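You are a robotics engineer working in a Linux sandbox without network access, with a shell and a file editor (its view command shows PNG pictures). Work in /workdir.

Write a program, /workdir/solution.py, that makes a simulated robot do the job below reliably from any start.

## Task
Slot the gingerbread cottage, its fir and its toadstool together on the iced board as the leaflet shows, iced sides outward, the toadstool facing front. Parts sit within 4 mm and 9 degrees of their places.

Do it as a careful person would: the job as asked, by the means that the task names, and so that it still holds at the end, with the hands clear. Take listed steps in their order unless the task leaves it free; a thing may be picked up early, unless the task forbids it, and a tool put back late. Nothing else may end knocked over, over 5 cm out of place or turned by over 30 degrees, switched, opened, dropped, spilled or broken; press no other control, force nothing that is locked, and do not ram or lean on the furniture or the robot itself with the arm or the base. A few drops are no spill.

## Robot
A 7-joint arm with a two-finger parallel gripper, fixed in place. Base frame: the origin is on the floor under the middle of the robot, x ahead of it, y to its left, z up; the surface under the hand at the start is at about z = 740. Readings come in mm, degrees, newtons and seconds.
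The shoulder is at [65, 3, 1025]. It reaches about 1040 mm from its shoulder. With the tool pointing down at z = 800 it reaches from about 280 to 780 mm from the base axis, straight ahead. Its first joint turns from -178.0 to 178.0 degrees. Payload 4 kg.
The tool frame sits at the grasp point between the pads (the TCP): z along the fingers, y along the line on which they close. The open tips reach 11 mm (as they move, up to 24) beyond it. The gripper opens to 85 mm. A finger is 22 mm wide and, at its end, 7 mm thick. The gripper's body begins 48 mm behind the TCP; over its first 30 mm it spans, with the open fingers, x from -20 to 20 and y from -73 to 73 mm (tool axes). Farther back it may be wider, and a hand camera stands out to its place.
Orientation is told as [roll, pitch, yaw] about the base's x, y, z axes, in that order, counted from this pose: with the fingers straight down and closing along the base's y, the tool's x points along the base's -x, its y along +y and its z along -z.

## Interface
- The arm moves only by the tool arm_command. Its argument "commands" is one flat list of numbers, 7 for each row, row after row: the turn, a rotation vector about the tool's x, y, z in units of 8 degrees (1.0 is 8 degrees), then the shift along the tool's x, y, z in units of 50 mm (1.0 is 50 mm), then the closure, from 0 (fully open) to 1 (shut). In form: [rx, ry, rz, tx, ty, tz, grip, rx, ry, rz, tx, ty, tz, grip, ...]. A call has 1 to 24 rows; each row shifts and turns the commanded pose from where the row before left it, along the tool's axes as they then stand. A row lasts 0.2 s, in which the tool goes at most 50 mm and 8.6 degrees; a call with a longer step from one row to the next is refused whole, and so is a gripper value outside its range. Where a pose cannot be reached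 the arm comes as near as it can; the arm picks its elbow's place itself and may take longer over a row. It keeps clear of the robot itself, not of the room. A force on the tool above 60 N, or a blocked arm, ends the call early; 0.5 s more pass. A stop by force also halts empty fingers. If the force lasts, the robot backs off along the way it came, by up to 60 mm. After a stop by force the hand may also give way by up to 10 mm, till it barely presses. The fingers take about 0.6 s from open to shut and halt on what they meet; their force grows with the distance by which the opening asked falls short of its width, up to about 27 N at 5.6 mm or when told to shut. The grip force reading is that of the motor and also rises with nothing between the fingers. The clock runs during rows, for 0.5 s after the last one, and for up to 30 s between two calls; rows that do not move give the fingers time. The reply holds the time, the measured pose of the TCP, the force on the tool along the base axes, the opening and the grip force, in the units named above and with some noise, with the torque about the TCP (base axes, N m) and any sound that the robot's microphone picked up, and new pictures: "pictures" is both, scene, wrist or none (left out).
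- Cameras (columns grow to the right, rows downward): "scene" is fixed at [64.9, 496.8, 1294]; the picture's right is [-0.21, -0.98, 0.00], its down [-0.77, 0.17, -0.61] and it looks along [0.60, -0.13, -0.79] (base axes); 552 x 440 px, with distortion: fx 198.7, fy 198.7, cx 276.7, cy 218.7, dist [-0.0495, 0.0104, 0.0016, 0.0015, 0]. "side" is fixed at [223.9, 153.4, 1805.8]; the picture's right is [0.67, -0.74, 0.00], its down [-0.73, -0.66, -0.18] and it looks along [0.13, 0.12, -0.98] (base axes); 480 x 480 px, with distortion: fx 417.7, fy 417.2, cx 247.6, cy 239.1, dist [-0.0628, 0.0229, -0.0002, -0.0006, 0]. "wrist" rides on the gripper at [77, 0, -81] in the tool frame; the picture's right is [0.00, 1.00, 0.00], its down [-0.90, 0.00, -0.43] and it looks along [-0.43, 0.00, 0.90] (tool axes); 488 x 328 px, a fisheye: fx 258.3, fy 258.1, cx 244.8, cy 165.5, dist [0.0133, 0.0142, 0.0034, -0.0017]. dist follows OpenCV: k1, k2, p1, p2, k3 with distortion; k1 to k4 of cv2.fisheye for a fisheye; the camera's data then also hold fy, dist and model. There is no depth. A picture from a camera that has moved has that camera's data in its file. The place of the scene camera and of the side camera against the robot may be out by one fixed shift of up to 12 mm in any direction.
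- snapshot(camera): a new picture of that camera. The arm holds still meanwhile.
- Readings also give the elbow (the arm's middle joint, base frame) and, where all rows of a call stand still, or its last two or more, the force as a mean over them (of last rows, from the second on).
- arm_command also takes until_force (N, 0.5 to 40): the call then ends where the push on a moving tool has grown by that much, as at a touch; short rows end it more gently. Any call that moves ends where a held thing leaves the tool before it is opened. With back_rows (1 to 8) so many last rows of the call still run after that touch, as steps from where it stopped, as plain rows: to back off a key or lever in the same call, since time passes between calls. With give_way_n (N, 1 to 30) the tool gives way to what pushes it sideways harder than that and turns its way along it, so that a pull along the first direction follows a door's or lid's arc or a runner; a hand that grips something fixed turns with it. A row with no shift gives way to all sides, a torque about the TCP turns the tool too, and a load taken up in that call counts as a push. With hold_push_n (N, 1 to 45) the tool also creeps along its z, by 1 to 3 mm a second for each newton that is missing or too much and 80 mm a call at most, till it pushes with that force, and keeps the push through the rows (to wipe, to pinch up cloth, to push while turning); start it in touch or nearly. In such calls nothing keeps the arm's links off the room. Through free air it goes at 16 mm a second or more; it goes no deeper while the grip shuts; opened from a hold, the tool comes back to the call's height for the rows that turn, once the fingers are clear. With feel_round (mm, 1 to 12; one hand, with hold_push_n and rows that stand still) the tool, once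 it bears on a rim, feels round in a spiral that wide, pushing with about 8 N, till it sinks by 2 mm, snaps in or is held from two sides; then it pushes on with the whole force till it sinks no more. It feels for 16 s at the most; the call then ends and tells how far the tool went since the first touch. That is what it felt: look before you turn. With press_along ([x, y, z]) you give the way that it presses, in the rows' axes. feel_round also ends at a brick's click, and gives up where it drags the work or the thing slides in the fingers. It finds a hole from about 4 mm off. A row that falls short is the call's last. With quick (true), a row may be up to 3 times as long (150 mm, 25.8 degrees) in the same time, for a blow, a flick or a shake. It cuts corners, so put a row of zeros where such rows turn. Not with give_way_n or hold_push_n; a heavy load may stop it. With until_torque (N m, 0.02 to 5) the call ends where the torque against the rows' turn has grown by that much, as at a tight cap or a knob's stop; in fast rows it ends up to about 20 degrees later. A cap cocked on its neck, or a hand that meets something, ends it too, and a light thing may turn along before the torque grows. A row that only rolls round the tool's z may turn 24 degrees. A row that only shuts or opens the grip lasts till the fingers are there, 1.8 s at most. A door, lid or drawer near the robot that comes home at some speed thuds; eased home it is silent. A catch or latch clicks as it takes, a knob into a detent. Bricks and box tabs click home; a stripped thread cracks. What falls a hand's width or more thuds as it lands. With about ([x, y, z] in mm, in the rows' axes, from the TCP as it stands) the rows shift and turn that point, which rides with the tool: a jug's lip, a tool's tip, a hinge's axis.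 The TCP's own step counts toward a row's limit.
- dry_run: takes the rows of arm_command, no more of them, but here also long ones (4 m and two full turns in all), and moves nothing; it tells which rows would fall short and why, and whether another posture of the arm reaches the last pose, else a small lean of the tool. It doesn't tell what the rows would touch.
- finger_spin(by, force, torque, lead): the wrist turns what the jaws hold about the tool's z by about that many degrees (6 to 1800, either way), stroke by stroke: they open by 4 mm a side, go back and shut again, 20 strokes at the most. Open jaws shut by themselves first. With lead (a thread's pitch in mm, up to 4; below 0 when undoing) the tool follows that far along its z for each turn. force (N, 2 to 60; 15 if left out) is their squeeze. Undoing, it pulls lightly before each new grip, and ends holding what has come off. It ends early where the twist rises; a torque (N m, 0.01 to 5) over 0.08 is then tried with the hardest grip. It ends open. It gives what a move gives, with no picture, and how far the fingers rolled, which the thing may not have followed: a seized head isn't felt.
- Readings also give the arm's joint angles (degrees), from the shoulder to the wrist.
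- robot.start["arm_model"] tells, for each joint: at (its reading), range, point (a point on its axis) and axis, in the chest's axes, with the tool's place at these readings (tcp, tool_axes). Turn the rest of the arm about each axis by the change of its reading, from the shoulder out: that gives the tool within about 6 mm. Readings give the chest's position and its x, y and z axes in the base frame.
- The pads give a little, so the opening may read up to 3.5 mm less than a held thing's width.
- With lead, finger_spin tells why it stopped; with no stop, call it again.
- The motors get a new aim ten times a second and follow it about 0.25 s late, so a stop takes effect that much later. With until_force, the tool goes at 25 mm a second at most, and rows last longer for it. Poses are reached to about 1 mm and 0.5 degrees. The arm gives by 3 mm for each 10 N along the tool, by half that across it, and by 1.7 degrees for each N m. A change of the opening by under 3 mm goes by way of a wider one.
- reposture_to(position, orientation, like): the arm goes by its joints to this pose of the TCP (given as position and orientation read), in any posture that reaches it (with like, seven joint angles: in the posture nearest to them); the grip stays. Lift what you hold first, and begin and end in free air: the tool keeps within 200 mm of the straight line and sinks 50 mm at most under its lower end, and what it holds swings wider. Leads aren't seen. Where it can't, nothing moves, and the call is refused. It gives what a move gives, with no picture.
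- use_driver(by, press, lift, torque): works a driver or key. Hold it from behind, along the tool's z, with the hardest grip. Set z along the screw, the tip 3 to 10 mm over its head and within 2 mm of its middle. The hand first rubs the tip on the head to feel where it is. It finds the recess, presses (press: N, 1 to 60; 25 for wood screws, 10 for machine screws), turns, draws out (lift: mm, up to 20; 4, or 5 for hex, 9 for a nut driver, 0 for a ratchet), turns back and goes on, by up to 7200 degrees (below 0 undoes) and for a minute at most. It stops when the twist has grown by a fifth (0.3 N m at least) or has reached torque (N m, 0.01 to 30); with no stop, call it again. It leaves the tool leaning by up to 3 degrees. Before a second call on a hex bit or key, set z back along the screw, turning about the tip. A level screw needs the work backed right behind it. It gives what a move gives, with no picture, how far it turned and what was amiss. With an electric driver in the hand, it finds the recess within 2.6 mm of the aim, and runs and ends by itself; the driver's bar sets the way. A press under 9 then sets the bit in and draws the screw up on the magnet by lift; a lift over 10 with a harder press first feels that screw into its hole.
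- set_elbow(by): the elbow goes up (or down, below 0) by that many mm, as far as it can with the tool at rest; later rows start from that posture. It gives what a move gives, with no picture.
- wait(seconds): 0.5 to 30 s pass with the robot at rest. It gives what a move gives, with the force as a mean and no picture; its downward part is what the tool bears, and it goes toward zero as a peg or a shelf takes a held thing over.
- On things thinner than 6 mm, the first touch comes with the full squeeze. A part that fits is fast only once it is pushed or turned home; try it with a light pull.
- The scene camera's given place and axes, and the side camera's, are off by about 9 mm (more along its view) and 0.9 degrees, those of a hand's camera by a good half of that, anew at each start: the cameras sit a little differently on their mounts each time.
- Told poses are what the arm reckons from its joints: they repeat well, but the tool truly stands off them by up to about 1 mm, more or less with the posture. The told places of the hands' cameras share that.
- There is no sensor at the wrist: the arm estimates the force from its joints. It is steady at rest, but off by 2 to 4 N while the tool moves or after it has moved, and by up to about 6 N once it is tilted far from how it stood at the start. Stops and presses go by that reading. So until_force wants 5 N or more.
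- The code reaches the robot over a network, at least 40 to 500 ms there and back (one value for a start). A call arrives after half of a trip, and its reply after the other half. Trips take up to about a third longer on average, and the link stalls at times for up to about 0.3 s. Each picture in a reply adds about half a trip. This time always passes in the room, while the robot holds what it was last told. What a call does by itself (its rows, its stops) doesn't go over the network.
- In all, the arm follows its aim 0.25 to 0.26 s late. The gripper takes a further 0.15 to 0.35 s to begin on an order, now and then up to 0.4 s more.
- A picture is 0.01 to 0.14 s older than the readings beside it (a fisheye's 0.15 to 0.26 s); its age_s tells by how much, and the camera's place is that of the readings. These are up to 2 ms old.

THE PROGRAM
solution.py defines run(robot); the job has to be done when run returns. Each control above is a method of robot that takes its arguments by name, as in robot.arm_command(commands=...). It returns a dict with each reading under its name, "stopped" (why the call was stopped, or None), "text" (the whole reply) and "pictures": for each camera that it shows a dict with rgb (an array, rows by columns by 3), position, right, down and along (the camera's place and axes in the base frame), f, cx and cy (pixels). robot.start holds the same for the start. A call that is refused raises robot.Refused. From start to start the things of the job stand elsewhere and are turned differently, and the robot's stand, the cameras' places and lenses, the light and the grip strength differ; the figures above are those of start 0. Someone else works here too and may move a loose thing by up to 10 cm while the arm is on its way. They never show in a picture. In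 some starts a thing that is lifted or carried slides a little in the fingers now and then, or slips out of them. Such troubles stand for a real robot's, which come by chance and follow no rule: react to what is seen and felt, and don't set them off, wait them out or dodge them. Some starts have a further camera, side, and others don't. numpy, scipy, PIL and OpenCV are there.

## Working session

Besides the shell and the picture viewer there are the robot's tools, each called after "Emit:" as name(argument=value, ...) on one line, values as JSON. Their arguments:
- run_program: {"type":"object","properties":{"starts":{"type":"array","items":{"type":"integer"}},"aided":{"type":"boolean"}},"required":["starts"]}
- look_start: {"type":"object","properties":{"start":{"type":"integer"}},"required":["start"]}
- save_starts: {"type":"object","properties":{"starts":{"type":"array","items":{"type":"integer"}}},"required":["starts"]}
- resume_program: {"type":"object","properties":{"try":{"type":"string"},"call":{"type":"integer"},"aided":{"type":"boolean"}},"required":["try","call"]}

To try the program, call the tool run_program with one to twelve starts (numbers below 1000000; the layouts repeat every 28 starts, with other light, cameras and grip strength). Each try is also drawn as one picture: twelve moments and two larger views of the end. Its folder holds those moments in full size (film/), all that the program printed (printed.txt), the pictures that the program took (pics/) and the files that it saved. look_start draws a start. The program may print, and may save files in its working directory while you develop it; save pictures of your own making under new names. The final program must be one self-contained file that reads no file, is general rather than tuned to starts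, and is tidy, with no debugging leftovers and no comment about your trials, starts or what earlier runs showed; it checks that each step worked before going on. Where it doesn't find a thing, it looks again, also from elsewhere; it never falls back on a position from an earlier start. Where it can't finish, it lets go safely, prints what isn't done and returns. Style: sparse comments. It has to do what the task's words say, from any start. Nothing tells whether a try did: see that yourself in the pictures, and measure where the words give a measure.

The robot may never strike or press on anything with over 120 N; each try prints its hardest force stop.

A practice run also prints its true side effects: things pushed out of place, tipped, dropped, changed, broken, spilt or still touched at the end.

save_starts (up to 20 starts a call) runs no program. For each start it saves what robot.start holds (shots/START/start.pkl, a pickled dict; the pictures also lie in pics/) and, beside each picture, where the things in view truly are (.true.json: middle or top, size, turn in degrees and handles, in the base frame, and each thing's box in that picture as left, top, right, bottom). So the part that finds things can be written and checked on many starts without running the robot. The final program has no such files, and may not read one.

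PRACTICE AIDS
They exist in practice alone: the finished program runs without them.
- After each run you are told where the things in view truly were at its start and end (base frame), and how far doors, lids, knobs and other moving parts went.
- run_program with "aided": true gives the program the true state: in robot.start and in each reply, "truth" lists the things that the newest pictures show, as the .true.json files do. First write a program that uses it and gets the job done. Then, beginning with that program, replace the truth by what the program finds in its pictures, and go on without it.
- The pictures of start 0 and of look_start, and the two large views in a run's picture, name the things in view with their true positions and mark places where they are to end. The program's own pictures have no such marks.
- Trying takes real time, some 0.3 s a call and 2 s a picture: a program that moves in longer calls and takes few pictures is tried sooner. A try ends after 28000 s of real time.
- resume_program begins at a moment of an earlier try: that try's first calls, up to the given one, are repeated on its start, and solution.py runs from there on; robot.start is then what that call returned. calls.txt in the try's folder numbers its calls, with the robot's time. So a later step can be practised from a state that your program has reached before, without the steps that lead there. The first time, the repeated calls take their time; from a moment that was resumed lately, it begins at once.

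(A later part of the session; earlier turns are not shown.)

View /tmp/m.png

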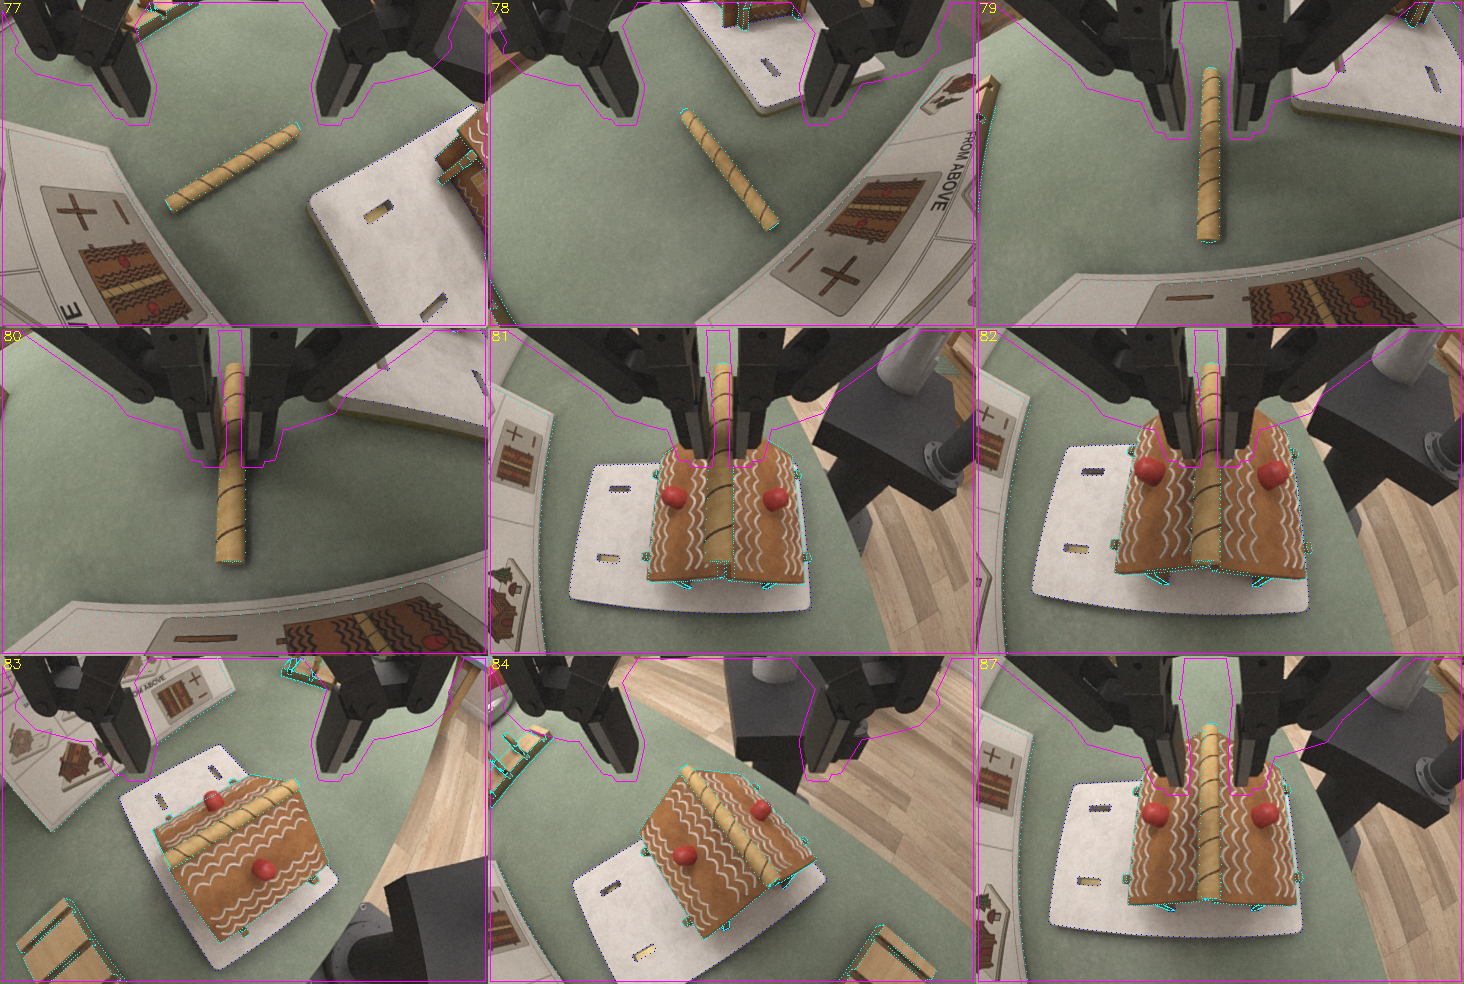

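```bash
cd /workdir; wc -l src/p*.py; cat build.sh; cat src/p1_geom.py src/p2_arm.py
```

```text
   70 src/p1_geom.py
  149 src/p2_arm.py
  152 src/p3_shapes.py
  201 src/p4_view.py
  156 src/p5_find.py
  287 src/p6_scene.py
  354 src/p7_task.py
 1369 total
#!/bin/bash
cd /workdir; cat src/p*.py "$@" dev/wrap.py > solution.py; python -m pyflakes solution.py 2>/dev/null; python -c "import ast;ast.parse(open('/workdir/solution.py').read())"
"""Slots the gingerbread cottage, its fir and its toadstool together on the iced board.

Lengths are in mm, angles in degrees, and poses are 4 x 4 matrices in the base frame.
"""
import contextlib
import copy
import functools
import itertools

import cv2
import numpy as np
from numpy.linalg import inv, norm
from scipy import ndimage
from scipy.optimize import least_squares
from scipy.spatial.transform import Rotation


class Trouble(Exception):
    """A step did not work out."""


# ---------------------------------------------------------------- poses

def frame(x=0.0, y=0.0, z=0.0, roll=0.0, pitch=0.0, yaw=0.0):
    pose = np.eye(4)
    pose[:3, :3] = Rotation.from_euler("xyz", [roll, pitch, yaw], degrees=True).as_matrix()
    pose[:3, 3] = x, y, z
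    return pose


def from_twist(twist):
    pose = np.eye(4)
    pose[:3, :3] = cv2.Rodrigues(np.radians(np.asarray(twist[3:6], float)))[0]
    pose[:3, 3] = twist[:3]
    return pose


def to_twist(pose):
    return np.r_[pose[:3, 3], Rotation.from_matrix(pose[:3, :3]).as_rotvec(degrees=True)]


def apply(pose, points):
    return np.asarray(points, float) @ pose[:3, :3].T + pose[:3, 3]


def raised(pose, by):
    return frame(z=by) @ pose


def unit(vectors):
    return vectors / (norm(vectors, axis=-1, keepdims=True) + 1e-12)


def heading(vector):
    return np.degrees(np.arctan2(vector[1], vector[0]))


def angle(a, b):
    return np.degrees(np.arctan2(norm(np.cross(a, b)), np.dot(a, b)))


def wrap(degrees):
    return (degrees + 180) % 360 - 180


UP = np.array([0.0, 0.0, 1.0])
DOWN = frame(pitch=180)
UPRIGHT = frame(roll=90)


# ---------------------------------------------------------------- arm

class Arm:
    """Moves the tool to absolute poses and keeps track of the commanded pose."""

    def __init__(self, robot):
        self.robot = robot
        self.state = robot.start
        self.aim, self.evidence = self.pose, np.zeros((6, 6))
        self.opening = 85.0
        self.random = np.random.default_rng(0)
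        model = robot.start["arm_model"]
        points = np.array(model["point"])
        self.shoulder = np.array(robot.start["chest position"]) + [*points[0, :2], points[1, 2]]
        self.upper = norm(points[3] - points[1])
        self.fore = norm(points[5] - points[3])
        self.hand = norm(model["tcp"] - points[5])
        self.reach = self.upper + self.fore - 5

    @property
    def pose(self):
        return frame(*self.state["position"], *self.state["orientation"]) @ DOWN

    @property
    def width(self):
        return self.state["gripper_width"]

    def wrist(self, pose):
        return pose[:3, 3] - self.hand * pose[:3, 2] - self.shoulder

    def posture(self, pose):
        """Shoulder-to-wrist span, wrist bend and hand twist with the elbow up."""
        wrist = self.wrist(pose)
        span = norm(wrist)
        cosine = (self.fore ** 2 + span ** 2 - self.upper ** 2) / (2 * self.fore * span)
        rise = np.arcsin(wrist[2] / span) - np.arccos(np.clip(cosine, -1, 1))
        forearm = pose[:3, :3].T @ np.r_[np.cos(rise) * unit(wrist[:2]), np.sin(rise)]
        return span, angle(forearm, UP), heading(forearm)

    def strain(self, pose):
        """Near 0 for an easy pose, over 100 for one beyond the joints."""
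        span, bend, twist = self.posture(pose)
        twist = max(abs(twist), abs(self.polar(pose)[3]))
        beyond = np.maximum([span - self.reach, 256 - span, bend - 112, twist - 165], 0)
        near = np.maximum([(span - 700) / 30, (300 - span) / 30, (20 - bend) / 8, (twist - 110) / 30], 0)
        return 100 * beyond.any() + 5 * beyond.sum() + near @ near

    def polar(self, pose):
        offset = pose[:3, 3] - self.shoulder
        tilt = unit(np.cross(-UP, pose[:3, 2])) * angle(-UP, pose[:3, 2])
        level = from_twist(np.r_[0, 0, 0, -tilt]) @ pose
        bearing = heading(offset)
        tilt = frame(yaw=-bearing)[:3, :3] @ tilt
        return np.r_[bearing, norm(offset[:2]), pose[2, 3], wrap(heading(level[:3, 0]) - bearing), tilt[:2]]

    def from_polar(self, bearing, radius, z, twist, tilt_x=0.0, tilt_y=0.0):
        return (frame(*self.shoulder[:2], yaw=bearing) @ from_twist([radius, 0, z, tilt_x, tilt_y, 0])
                @ frame(yaw=twist + 180) @ DOWN)

    def within_reach(self, pose):
        wrist = self.wrist(pose)
        radius = norm(wrist[:2])
        least, most = np.sqrt(np.maximum(np.array([256, self.reach]) ** 2 - wrist[2] ** 2, 150 ** 2))
        outward = unit(wrist[:2])
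        pose = frame(*outward * (np.clip(radius, least, most) - radius)) @ pose
        for _ in range(30):
            if self.posture(pose)[1] < 113:
                break
            pose = frame(*outward * -3) @ pose
        return pose

    def move(self, *poses, step=45.0, turn=8.0, **options):
        """Goes through the poses in straight lines; False if the arm fell short."""
        rows, last = [], self.aim
        for pose in poses:
            start, twist = last, to_twist(inv(last) @ pose)
            count = int(max(1, np.ceil(norm(twist[:3]) / step), np.ceil(norm(twist[3:]) / turn)))
            for i in range(1, count + 1):
                following = start @ from_twist(twist * i / count)
                change = to_twist(inv(last) @ following)
                rows.append(([*change[3:] / 8, *change[:3] / 50, 1 - self.opening / 85], following))
                last = following
        for first in range(0, len(rows), 24):
            batch = rows[first:first + 24]
            self.state = self.robot.arm_command(commands=[float(v) for row, _ in batch for v in row], **options)
            self.aim = batch[-1][1]
            miss = to_twist(inv(self.aim) @ self.pose)
            if self.state["stopped"]:
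                self.track(0)
                raise Trouble(self.state["stopped"])
            if "now the measured" in self.state["text"] or norm(miss[:3]) > 6 or norm(miss[3:]) > 3:
                self.track(0)
                return False
        self.track(0.95)
        return True

    def track(self, memory):
        """The commanded pose is not told, so it is estimated from where the moves end."""
        miss = np.r_[self.pose[:3, 3] - self.aim[:3, 3], to_twist(self.pose @ inv(self.aim))[3:]]
        rates = np.eye(6)
        rates[:3, 3:] = np.cross(np.radians(np.eye(3)), self.aim[:3, 3]).T
        pull = rates.T * [1, 1, 1, 3, 3, 3]
        self.evidence = memory * self.evidence + pull @ rates
        self.aim = from_twist(np.linalg.solve(self.evidence, pull @ miss)) @ self.aim if memory else self.pose

    def route(self, goal, height):
        """Up to the height, round the base with the hand's twist unwound, and down."""
        def column(pose):
            rise = max(0.0, height - pose[2, 3])
            return [self.within_reach(raised(pose, z)) for z in np.linspace(0, rise, int(np.ceil(rise / 40)) + 1)]

        up, down = column(self.aim), column(goal)[::-1]
        a, b = self.polar(up[-1]), self.polar(down[0])
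        change = b - a
        length = norm([np.radians(change[0]) * max(a[1], b[1]), change[1], change[2]])
        count = int(np.ceil(max(1, length / 42, norm([change[0] + change[3], change[4], change[5]]) / 7.5)))
        across = [self.within_reach(self.from_polar(*(a + change * i / count))) for i in range(1, count)]
        return up[1:] + across + down[:-1] + [goal]

    def settle(self, goal, points, tolerance):
        """Comes at the goal anew until the points, given in the tool frame, land where they should."""
        for attempt in range(30):
            miss = apply(inv(goal) @ self.pose, points) - points
            if norm(miss * [0.5, 1, 0.25], axis=1).max() < tolerance * 1.07 ** attempt:
                break
            sway = self.random.choice([-1, 1], 6) * self.random.uniform(0.6, 1.4, 6)
            aside = self.within_reach(raised(goal, 7) @ from_twist(sway))
            self.move(aside, aside, goal, goal, goal)
        print('      settle', attempt, miss[abs(miss).argmax(0),[0,1,2]])  # DEV

    def set_opening(self, opening):
        self.opening = float(opening)
        return self.move(self.aim, self.aim)

    def straighten(self, height):
        """Goes to a pose in free air with the elbow straight up."""
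        self.move(raised(self.aim, max(0, height - self.aim[2, 3])))
        for bearing, radius in itertools.product((60, 30, 0), (480, 560)):
            pose = self.from_polar(bearing, radius, height, 90)
            orientation = Rotation.from_matrix((pose @ inv(DOWN))[:3, :3]).as_euler("xyz", degrees=True)
            try:
                self.state = self.robot.reposture_to(position=pose[:3, 3].tolist(), orientation=orientation.tolist(),
                                                     like=[bearing, 20, 0, 90, 0, 70, 90])
            except self.robot.Refused:
                continue
            self.track(0)
            return
```

```bash
cd /workdir; cat src/p3_shapes.py src/p4_view.py
```

```text
# ---------------------------------------------------------------- shapes

def mirrored(half):
    half = np.array(half, float)
    return np.vstack([half, half[::-1][half[::-1, 0] > 0] * [-1, 1]])


def rectangle(length, width, x=0.0, y=0.0):
    return mirrored([(length / 2, -width / 2), (length / 2, width / 2)]) + [x, y]


class Plate:
    """An anticlockwise outline in x and y, drawn out along z. Its iced side is +z."""

    def __init__(self, name, outline, z=(-3.5, 3.5), holes=(), colour="baked"):
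        self.name, self.outline, self.holes, self.colour = name, outline, holes, colour
        self.low, self.high = np.r_[outline.min(0), z[0]], np.r_[outline.max(0), z[1]]
        self.middle = (self.low + self.high) / 2
        solid = np.zeros((4 * np.ptp(outline, axis=0)[::-1]).astype(int) + 161, np.uint8)
        cv2.fillPoly(solid, [np.round(4 * (p - self.low[:2]) + 80).astype(np.int32) for p in (outline, *holes)], 1)
        self.field = (ndimage.distance_transform_edt(1 - solid) - ndimage.distance_transform_edt(solid)) / 4
        self.samples = self.sample_edges(max(2.0, norm(self.high - self.low) / 60))

    def sample_edges(self, spacing):
        """Per point: place, direction, and normal and extent of both faces that meet there."""
        rows, depth = [], self.high[2] - self.low[2]
        for polygon in (self.outline, *(hole[::-1] for hole in self.holes)):
            corners = np.c_[polygon, np.zeros(len(polygon))]
            for before, a, b in zip(np.roll(corners, 1, 0), corners, np.roll(corners, -1, 0)):
                out, out_before = unit(np.cross(b - a, UP)), unit(np.cross(a - before, UP))
                count = max(1, round(norm(b - a) / spacing))
                for t, (z, side) in itertools.product((np.arange(count) + 0.5) / count,
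                                                      ((self.high[2], 1), (self.low[2], -1))):
                    rows.append((a + t * (b - a) + z * UP, unit(b - a), out, side * UP, -side * depth * UP, -25 * out))
                for t in np.linspace(0.25, 0.75, max(4, round(depth / spacing / 2))):
                    rows.append((a + (self.low[2] + t * depth) * UP, UP, out, out_before, b - a, before - a))
        return np.array(rows).transpose(1, 0, 2)

    def edges(self, eye):
        """Points, directions and outward signs of the edges that stand out as seen from the eye."""
        points, along, first, second, first_extent, second_extent = self.samples
        sight = eye - points
        across = unit(np.cross(along, sight))
        faces = [(normal * sight).sum(1) > 0 for normal in (first, second)]
        extents = [(extent * across).sum(1) / norm(sight, axis=1) for extent in (first_extent, second_extent)]
        outline = faces[0] ^ faces[1]
        crease = faces[0] & faces[1] & (np.minimum(*np.abs(extents)) > 0.011) & ((first * second).sum(1) < 0.95)
        keep, outward = outline | crease, -np.sign(extents[0] + extents[1]) * outline
        if self.colour == "white":
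            keep, outward = second[:, 2] > 0.5, -np.sign(extents[1])
        return points[keep], along[keep], outward[keep]

    def flat_distance(self, points):
        """Distance outside the outline, negative within it."""
        index = np.round(4 * (points[..., :2] - self.low[:2]) + 80).astype(int)
        inner = np.clip(index, 0, np.array(self.field.shape[::-1]) - 1)
        return self.field[inner[..., 1], inner[..., 0]] + norm(index - inner, axis=-1) / 4

    def distance(self, points):
        gaps = np.stack([self.flat_distance(points), abs(points[..., 2] - self.middle[2]) - self.high[2] + self.middle[2]])
        return np.minimum(gaps.max(0), 0) + norm(np.maximum(gaps, 0), axis=0)

    def hides(self, points, eye):
        ray = unit(eye - points) + 1e-9
        ends = (np.stack([self.low + 0.3, self.high - 0.3])[:, None] - points) / ray
        enter, leave = np.maximum(ends.min(0).max(1), 0.5), ends.max(0).min(1)
        hit = enter < leave
        depths = np.linspace(enter[hit], leave[hit], 24)
        hit[hit] = (self.flat_distance(points[hit] + depths[..., None] * ray[hit]) < -0.55).any(0)
        return hit


class Roll(Plate):
    """A cylinder along x."""

    def edges(self, eye):
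        half, radius = self.high[:2]
        axis = np.array([1.0, 0, 0])
        facing = unit(eye * [0, 1, 1])
        side = np.cross(axis, facing)
        rows = [(x * axis + s * radius * side, axis, s) for x in np.linspace(3 - half, half - 3, 24) for s in (-1, 1)]
        for s, a in itertools.product((-1, 1), np.linspace(-0.7, 0.7, 10)):
            rim = facing * (1 if s * eye[0] < half else -1)
            point = s * half * axis + radius * (np.cos(a) * rim + np.sin(a) * side)
            along = np.cos(a) * side - np.sin(a) * rim
            rows.append((point, along, np.sign(s * np.cross(along, eye - point)[0])))
        return [np.array(column) for column in zip(*rows)]

    def distance(self, points):
        return np.maximum(abs(points[..., 0]) - self.high[0], norm(points[..., 1:], axis=-1) - self.high[1])

    flat_distance = distance


class Panel(Plate):
    """A plate with a gumdrop on the middle of its iced side."""
    GUMDROP = np.array([0, 0, 11.5])

    def distance(self, points):
        return np.minimum(super().distance(points), norm(points - self.GUMDROP, axis=-1) - 8)


def rack(name, width):
    slots = [(x + dx, y) for x in (75, 25) for dx, y in ((4.1, 20), (4.1, 10), (-4.1, 10), (-4.1, 20))]
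    return Plate(name, mirrored([(93, 0), (93, 20), *slots]), (-width / 2, width / 2), colour="wood")


WALL = Plate("wall", mirrored([(60, 0), (60, 57.5), (56, 70), (45.3, 70), (44.4, 67), (44.4, 39.3), (35.6, 39.3),
                               (35.6, 67), (34.7, 70)]))
GABLE = Plate("gable", mirrored([(35.6, 0), (35.6, 32), (44.4, 32), (44.4, 0), (57.5, 0), (57.5, 30), (62.7, 39.6),
                                 (72.2, 50.5), (67.1, 54), (60.8, 47.9), (0, 99)]))
SHORT_FIR = Plate("short fir", mirrored([(13, 0), (13, 22.4), (34, 22.4), (16, 47), (27.4, 46.4), (11.4, 74),
                                         (5.2, 74), (4.4, 70), (4.4, 43)]), (-3.9, 3.9), colour="fir")
POINTED_FIR = Plate("pointed fir", mirrored([(4.4, 36), (4.4, 0), (13, 0), (13, 12.2), (34, 12.2), (16, 37), (27.5, 36.5),
                                             (10.6, 59.3), (20.4, 58.6), (2, 90)]), (-3.9, 3.9), colour="fir")
TOADSTOOL = Plate("toadstool", mirrored([(13, 0), (13, 34.7), *[(26 * np.cos(a), 34.7 + 23.5 * np.sin(a))
                                                                for a in np.radians(np.arange(0, 90, 12))]]))
ROOF = Panel("roof panel", rectangle(78, 124))
WAFER = Roll("wafer roll", rectangle(120, 12), (-6, 6), colour="wafer")
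BOARD = Plate("board", rectangle(260, 170), (-16, 0), colour="white",
              holes=[rectangle(8.2, 122, -85, 0), rectangle(8.2, 122, -5, 0),
                     rectangle(28, 8.2, 85, 35), rectangle(28, 8.2, 85, -50)])
LEAFLET = Plate("leaflet", rectangle(420, 297, 0, 148.5), (-2, 0), colour="paper")
LONG_RACK, SHORT_RACK = rack("long rack", 100), rack("short rack", 70)

TABLE = 740.0
RACK_SLOTS = [frame(x, 10, pitch=-90) for x in (-75, -25, 25, 75)]
RACKED = {LONG_RACK: (WALL, WALL, GABLE, GABLE), SHORT_RACK: (None, TOADSTOOL, SHORT_FIR, POINTED_FIR)}


class Thing:
    """A shape at a pose. Its base is the rack or the board that it stands in, if any."""

    def __init__(self, shape, pose, base=None):
        self.shape, self.pose, self.base = shape, pose, base

    @property
    def middle(self):
        return apply(self.pose, self.shape.middle)

    @property
    def points(self):
        return apply(self.pose, self.shape.samples[0])

    def hides(self, points, eye):
        back = inv(self.pose)
        return self.shape.hides(apply(back, points), apply(back, eye))

    def distance(self, points):
        return self.shape.distance(apply(inv(self.pose), points))


# ---------------------------------------------------------------- pictures

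CAMERA = frame(77, 0, -81, pitch=-25.6)
PICTURE = CAMERA @ frame(yaw=90)


def fingertip(opening):
    """How far the tips reach beyond the grasp point."""
    return np.sqrt(57.15 ** 2 - (opening / 2 - 4.9) ** 2) - 32.7


def finger_blocks(opening):
    """Corners of convex blocks round the fingers and their links, in the tool frame."""
    y, z = opening / 2, fingertip(opening)
    blocks = [[(11, y, z), (11, y + 7, z), (11, y, z - 38), (11, y + 9, z - 38)],
              [(8, y + 7, z - 1), (9, y + 13, z - 4), (9, y + 15, z - 38), (9, y + 7, z - 38)],
              [(14, y + 2, z - 38), (14, y + 15, z - 34), (15, y + 31, z - 45), (15, y + 33, z - 56), (14, y + 2, z - 56)],
              [(19, y + 1, z - 43), (19, y + 8, z - 38), (19, y + 15, z - 43), (19, 21, -75), (19, 5, -75)],
              [(12, y + 20, z - 50), (12, y + 33, z - 50), (12, 68, -70), (12, 68, -90), (12, 5, -90)],
              [(25, 0, -66), (25, 40, -66), (38, 40, -95), (38, 0, -95)]]
    return [np.array([(sx * bx, sy * by, bz) for bx, by, bz in block for sx in (-1, 1)])
            for block in blocks for sy in (-1, 1)]


def sample(image, pixels, border=0.0, how=cv2.INTER_LINEAR):
    flat = pixels.reshape(-1, 2).astype(np.float32)
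    padded = np.zeros((len(flat) // 1024 + 1, 1024, 2), np.float32)
    padded.reshape(-1, 2)[:len(flat)] = flat
    values = cv2.remap(image, padded, None, how, borderValue=border)
    return values.reshape(-1, *image.shape[2:])[:len(flat)].reshape(*pixels.shape[:-1], *image.shape[2:])


class View:
    """A picture of the wrist camera. All views share `mount`, which corrects its told place, and the colour `cast`."""

    def __init__(self, picture, tool, opening, mount, cast):
        self.rgb, self.tool, self.opening, self.mount, self.cast = picture["rgb"], tool, opening, mount, cast
        self.labels = None
        self.focal = np.array([picture["f"], picture["fy"]])
        self.centre = np.array([picture["cx"], picture["cy"]])
        self.lens = np.r_[picture["dist"][::-1], 1]
        self.mask_fingers()

    @property
    def pose(self):
        return self.tool @ PICTURE @ from_twist(self.mount)

    def mask_fingers(self):
        hidden = np.zeros(self.rgb.shape[:2], np.uint8)
        for block in finger_blocks(self.opening):
            pixels = self.project(apply(self.tool, np.linspace(block[:, None], block, 4).reshape(-1, 3)))
            cv2.fillConvexPoly(hidden, cv2.convexHull(np.round(pixels).astype(np.int32)), 1)
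        margin = 7 if self.mount.any() else 31
        self.clear = 1 - cv2.dilate(hidden, np.ones((margin, margin), np.uint8))
        self.clear[:2] = self.clear[-2:] = self.clear[:, :2] = self.clear[:, -2:] = 0

    def project(self, points):
        local = apply(inv(self.pose), points)
        radius = norm(local[..., :2], axis=-1) + 1e-9
        theta = np.arctan2(radius, local[..., 2])
        scale = theta * np.polyval(self.lens, np.minimum(theta, 1.4) ** 2) / radius
        return local[..., :2] * scale[..., None] * self.focal + self.centre

    def shows(self, pixels):
        return sample(self.clear, pixels, how=cv2.INTER_NEAREST) > 0


# ---------------------------------------------------------------- fitting edges

class Edges:
    """A thing's visible edges in one view, with the picture's contrast across them."""
    STEP = 0.5

    def __init__(self, thing, view, others, reach):
        self.view, eye = view, view.pose[:3, 3]
        local, along, outward = thing.shape.edges(apply(inv(thing.pose), eye))
        points = apply(thing.pose, local)
        pixels = view.project(points)
        tangent = view.project(apply(thing.pose, local + 0.5 * along)) - pixels
        keep = view.shows(pixels) & (norm(tangent, axis=1) * norm(points - eye, axis=1) > 0.04 * view.focal[0])
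        for other in [thing] + [o for o in others if o is not thing]:
            keep[keep] = ~other.hides(points[keep], eye)
        self.local, self.pixels, self.outward, tangent = local[keep], pixels[keep], outward[keep], unit(tangent[keep])
        self.normal = tangent[:, ::-1] * [-1, 1]
        count = int(reach / self.STEP) + 3
        self.offsets = self.STEP * np.arange(-count, count + 1)
        line = self.pixels[:, None] + self.offsets[:, None] * self.normal[:, None]
        image = view.rgb.astype(np.float32)
        colours = sum(sample(image, line + t * tangent[:, None], how=cv2.INTER_CUBIC) for t in (-1, 0, 1)) / 3
        slope = ndimage.gaussian_filter1d(colours, 1.0, axis=1, order=1, mode="nearest") / self.STEP
        if thing.shape.colour == "white":
            self.contrast = np.maximum(-slope[..., 2] * self.outward[:, None], 0)
        else:
            self.contrast = np.sqrt(slope.mean(2) ** 2 + 3 * slope.var(2))
        self.contrast *= view.shows(line)

    def shift(self, pose):
        """How far the edges lie across themselves, in pixels, with the thing at this pose."""
        return ((self.view.project(apply(pose, self.local)) - self.pixels) * self.normal).sum(1)

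    def peaks(self, expected, spread):
        """Offset and weight of the likeliest edge of the picture near each expected offset."""
        left, mid, right = self.contrast[:, :-2], self.contrast[:, 1:-1], self.contrast[:, 2:]
        near = np.exp(-0.5 * ((self.offsets[1:-1] - expected[:, None]) / spread) ** 2)
        merit = (mid >= left) * (mid > right) * (left * right > 0) * mid * near
        pick = np.arange(len(merit)), merit.argmax(1)
        left, mid, right = left[pick], mid[pick], right[pick]
        offset = np.clip((right - left) / (4 * mid - 2 * left - 2 * right + 1e-6), -0.5, 0.5)
        return self.offsets[1:-1][pick[1]] + self.STEP * offset, (merit[pick] > 0.5) * mid ** 2 / (mid ** 2 + 36)


def moved(pose, twist, pivot):
    return pose @ pivot @ from_twist(twist) @ inv(pivot)


def snap_to_edges(thing, views, others, spread, pivot):
    """Tries many poses within the spread and takes the one with most contrast along the edges."""
    size = norm(thing.shape.high - thing.shape.low) / 2
    nearest = min(norm(thing.middle - view.pose[:3, 3]) for view in views)
    reach = min(45, (norm(spread[:3]) + np.radians(norm(spread[3:])) * size) * views[0].focal[0] / nearest)
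    edges = [Edges(thing, view, others, reach) for view in views]
    rates = np.vstack([np.stack([e.shift(moved(thing.pose, 0.1 * d, pivot)) * 10 for d in np.diag(spread)], 1)
                       for e in edges]) / Edges.STEP
    if len(rates) < 8:
        return
    skip = len(rates) // 500 + 1
    rates, contrast = rates[::skip], np.vstack([e.contrast for e in edges])[::skip]
    contrast = contrast / (contrast + 12)
    contrast -= ndimage.gaussian_filter1d(contrast, 8, axis=1)
    rows, centre = np.arange(len(rates)), contrast.shape[1] // 2
    random = np.random.default_rng(0)
    trials = np.vstack([np.zeros(6), random.uniform(-1, 1, (3000, 6))])
    for blur, jitter in ((2.5, 0.12), (1.5, 0.05), (0.7, 0.02), (0.3, 0)):
        index = np.clip(np.round(trials @ rates.T).astype(int) + centre, 0, 2 * centre)
        merit = ndimage.gaussian_filter1d(contrast, blur, axis=1)[rows, index].mean(1)
        best = trials[np.argsort(0.004 * (trials ** 2) @ (spread > 0) - merit)[:20]]
        trials = np.vstack([best, np.repeat(best, 30, 0) + random.normal(0, jitter, (600, 6))])
    thing.pose = moved(thing.pose, best[0] * spread, pivot)


def fit(thing, views, others, spread, pivot=None, search=True):
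    """Moves the thing onto its edges in the views, by a twist of about `spread` round the pivot.

    Returns the share of its visible edges that the pictures bear out.
    """
    spread = np.array(spread, float)
    pivot = np.eye(4) if pivot is None else pivot
    start = thing.pose
    if search:
        snap_to_edges(thing, views, others, spread, pivot)
    edges = [e for e in (Edges(thing, view, others, 6) for view in views) if len(e.local)]
    if sum(len(e.local) for e in edges) < 12:
        return 0.0
    scale = np.r_[spread, 0.15]
    state = np.r_[to_twist(inv(start @ pivot) @ thing.pose @ pivot), 0] / np.maximum(scale, 1e-6) * (scale > 0)

    def shifts(x):
        pose = moved(start, (x * scale)[:6], pivot)
        return [e.shift(pose) + x[6] * scale[6] * e.outward for e in edges]

    for tolerance in (2.0, 1.5, 1.0, 0.7, 0.5, 0.5):
        expected = shifts(state)
        found, weight = np.hstack([e.peaks(s, tolerance + 0.5) for e, s in zip(edges, expected)])
        expected = np.concatenate(expected)
        rates = np.stack([np.concatenate(shifts(state + 0.01 * d)) - expected for d in np.eye(7)], 1) * 100
        miss = found - expected
        pull = rates.T * weight / (1 + (miss / tolerance) ** 2) ** 2
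        state = state + np.linalg.solve(pull @ rates + np.eye(7), pull @ miss - state)
    thing.pose = moved(start, (state * scale)[:6], pivot)
    return float(np.mean((abs(miss) < 0.9) * np.minimum(1, 2 * weight)))


def calibrate(board, views, others, mount):
    """Finds the camera's true mounting, and the board's pose, from the board's edges. False if they disagree."""
    start = board.pose
    state = np.r_[mount, np.zeros(5)]
    scale = np.array([5, 5, 5, 0.6, 0.6, 0.6, 10, 10, 3, 5, 0.2])

    def put(x):
        mount[:] = x[:6]
        board.pose = start @ frame(*x[6:9], yaw=x[9])

    marks = []
    for view in views:
        single = Thing(BOARD, start)
        if fit(single, [view], others, [16, 16, 10, 0.7, 0.7, 4]) > 0.5:
            edges = Edges(single, view, others, 3)
            marks.append((edges, *edges.peaks(np.zeros(len(edges.local)), 1.0)))

    def misses(x):
        put(x)
        return np.concatenate([(e.shift(board.pose) + x[10] * e.outward - found) * weight
                               for e, found, weight in marks] + [0.3 * x / scale])

    if len(marks) < 4:
        return False
    state = least_squares(misses, state, loss="soft_l1", f_scale=0.3, x_scale=scale).x
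    print('calibrate', len(marks), state, np.mean(abs(misses(state)) < 0.6))  # DEV
    return np.mean(abs(misses(state)) < 0.6) > 0.88
```

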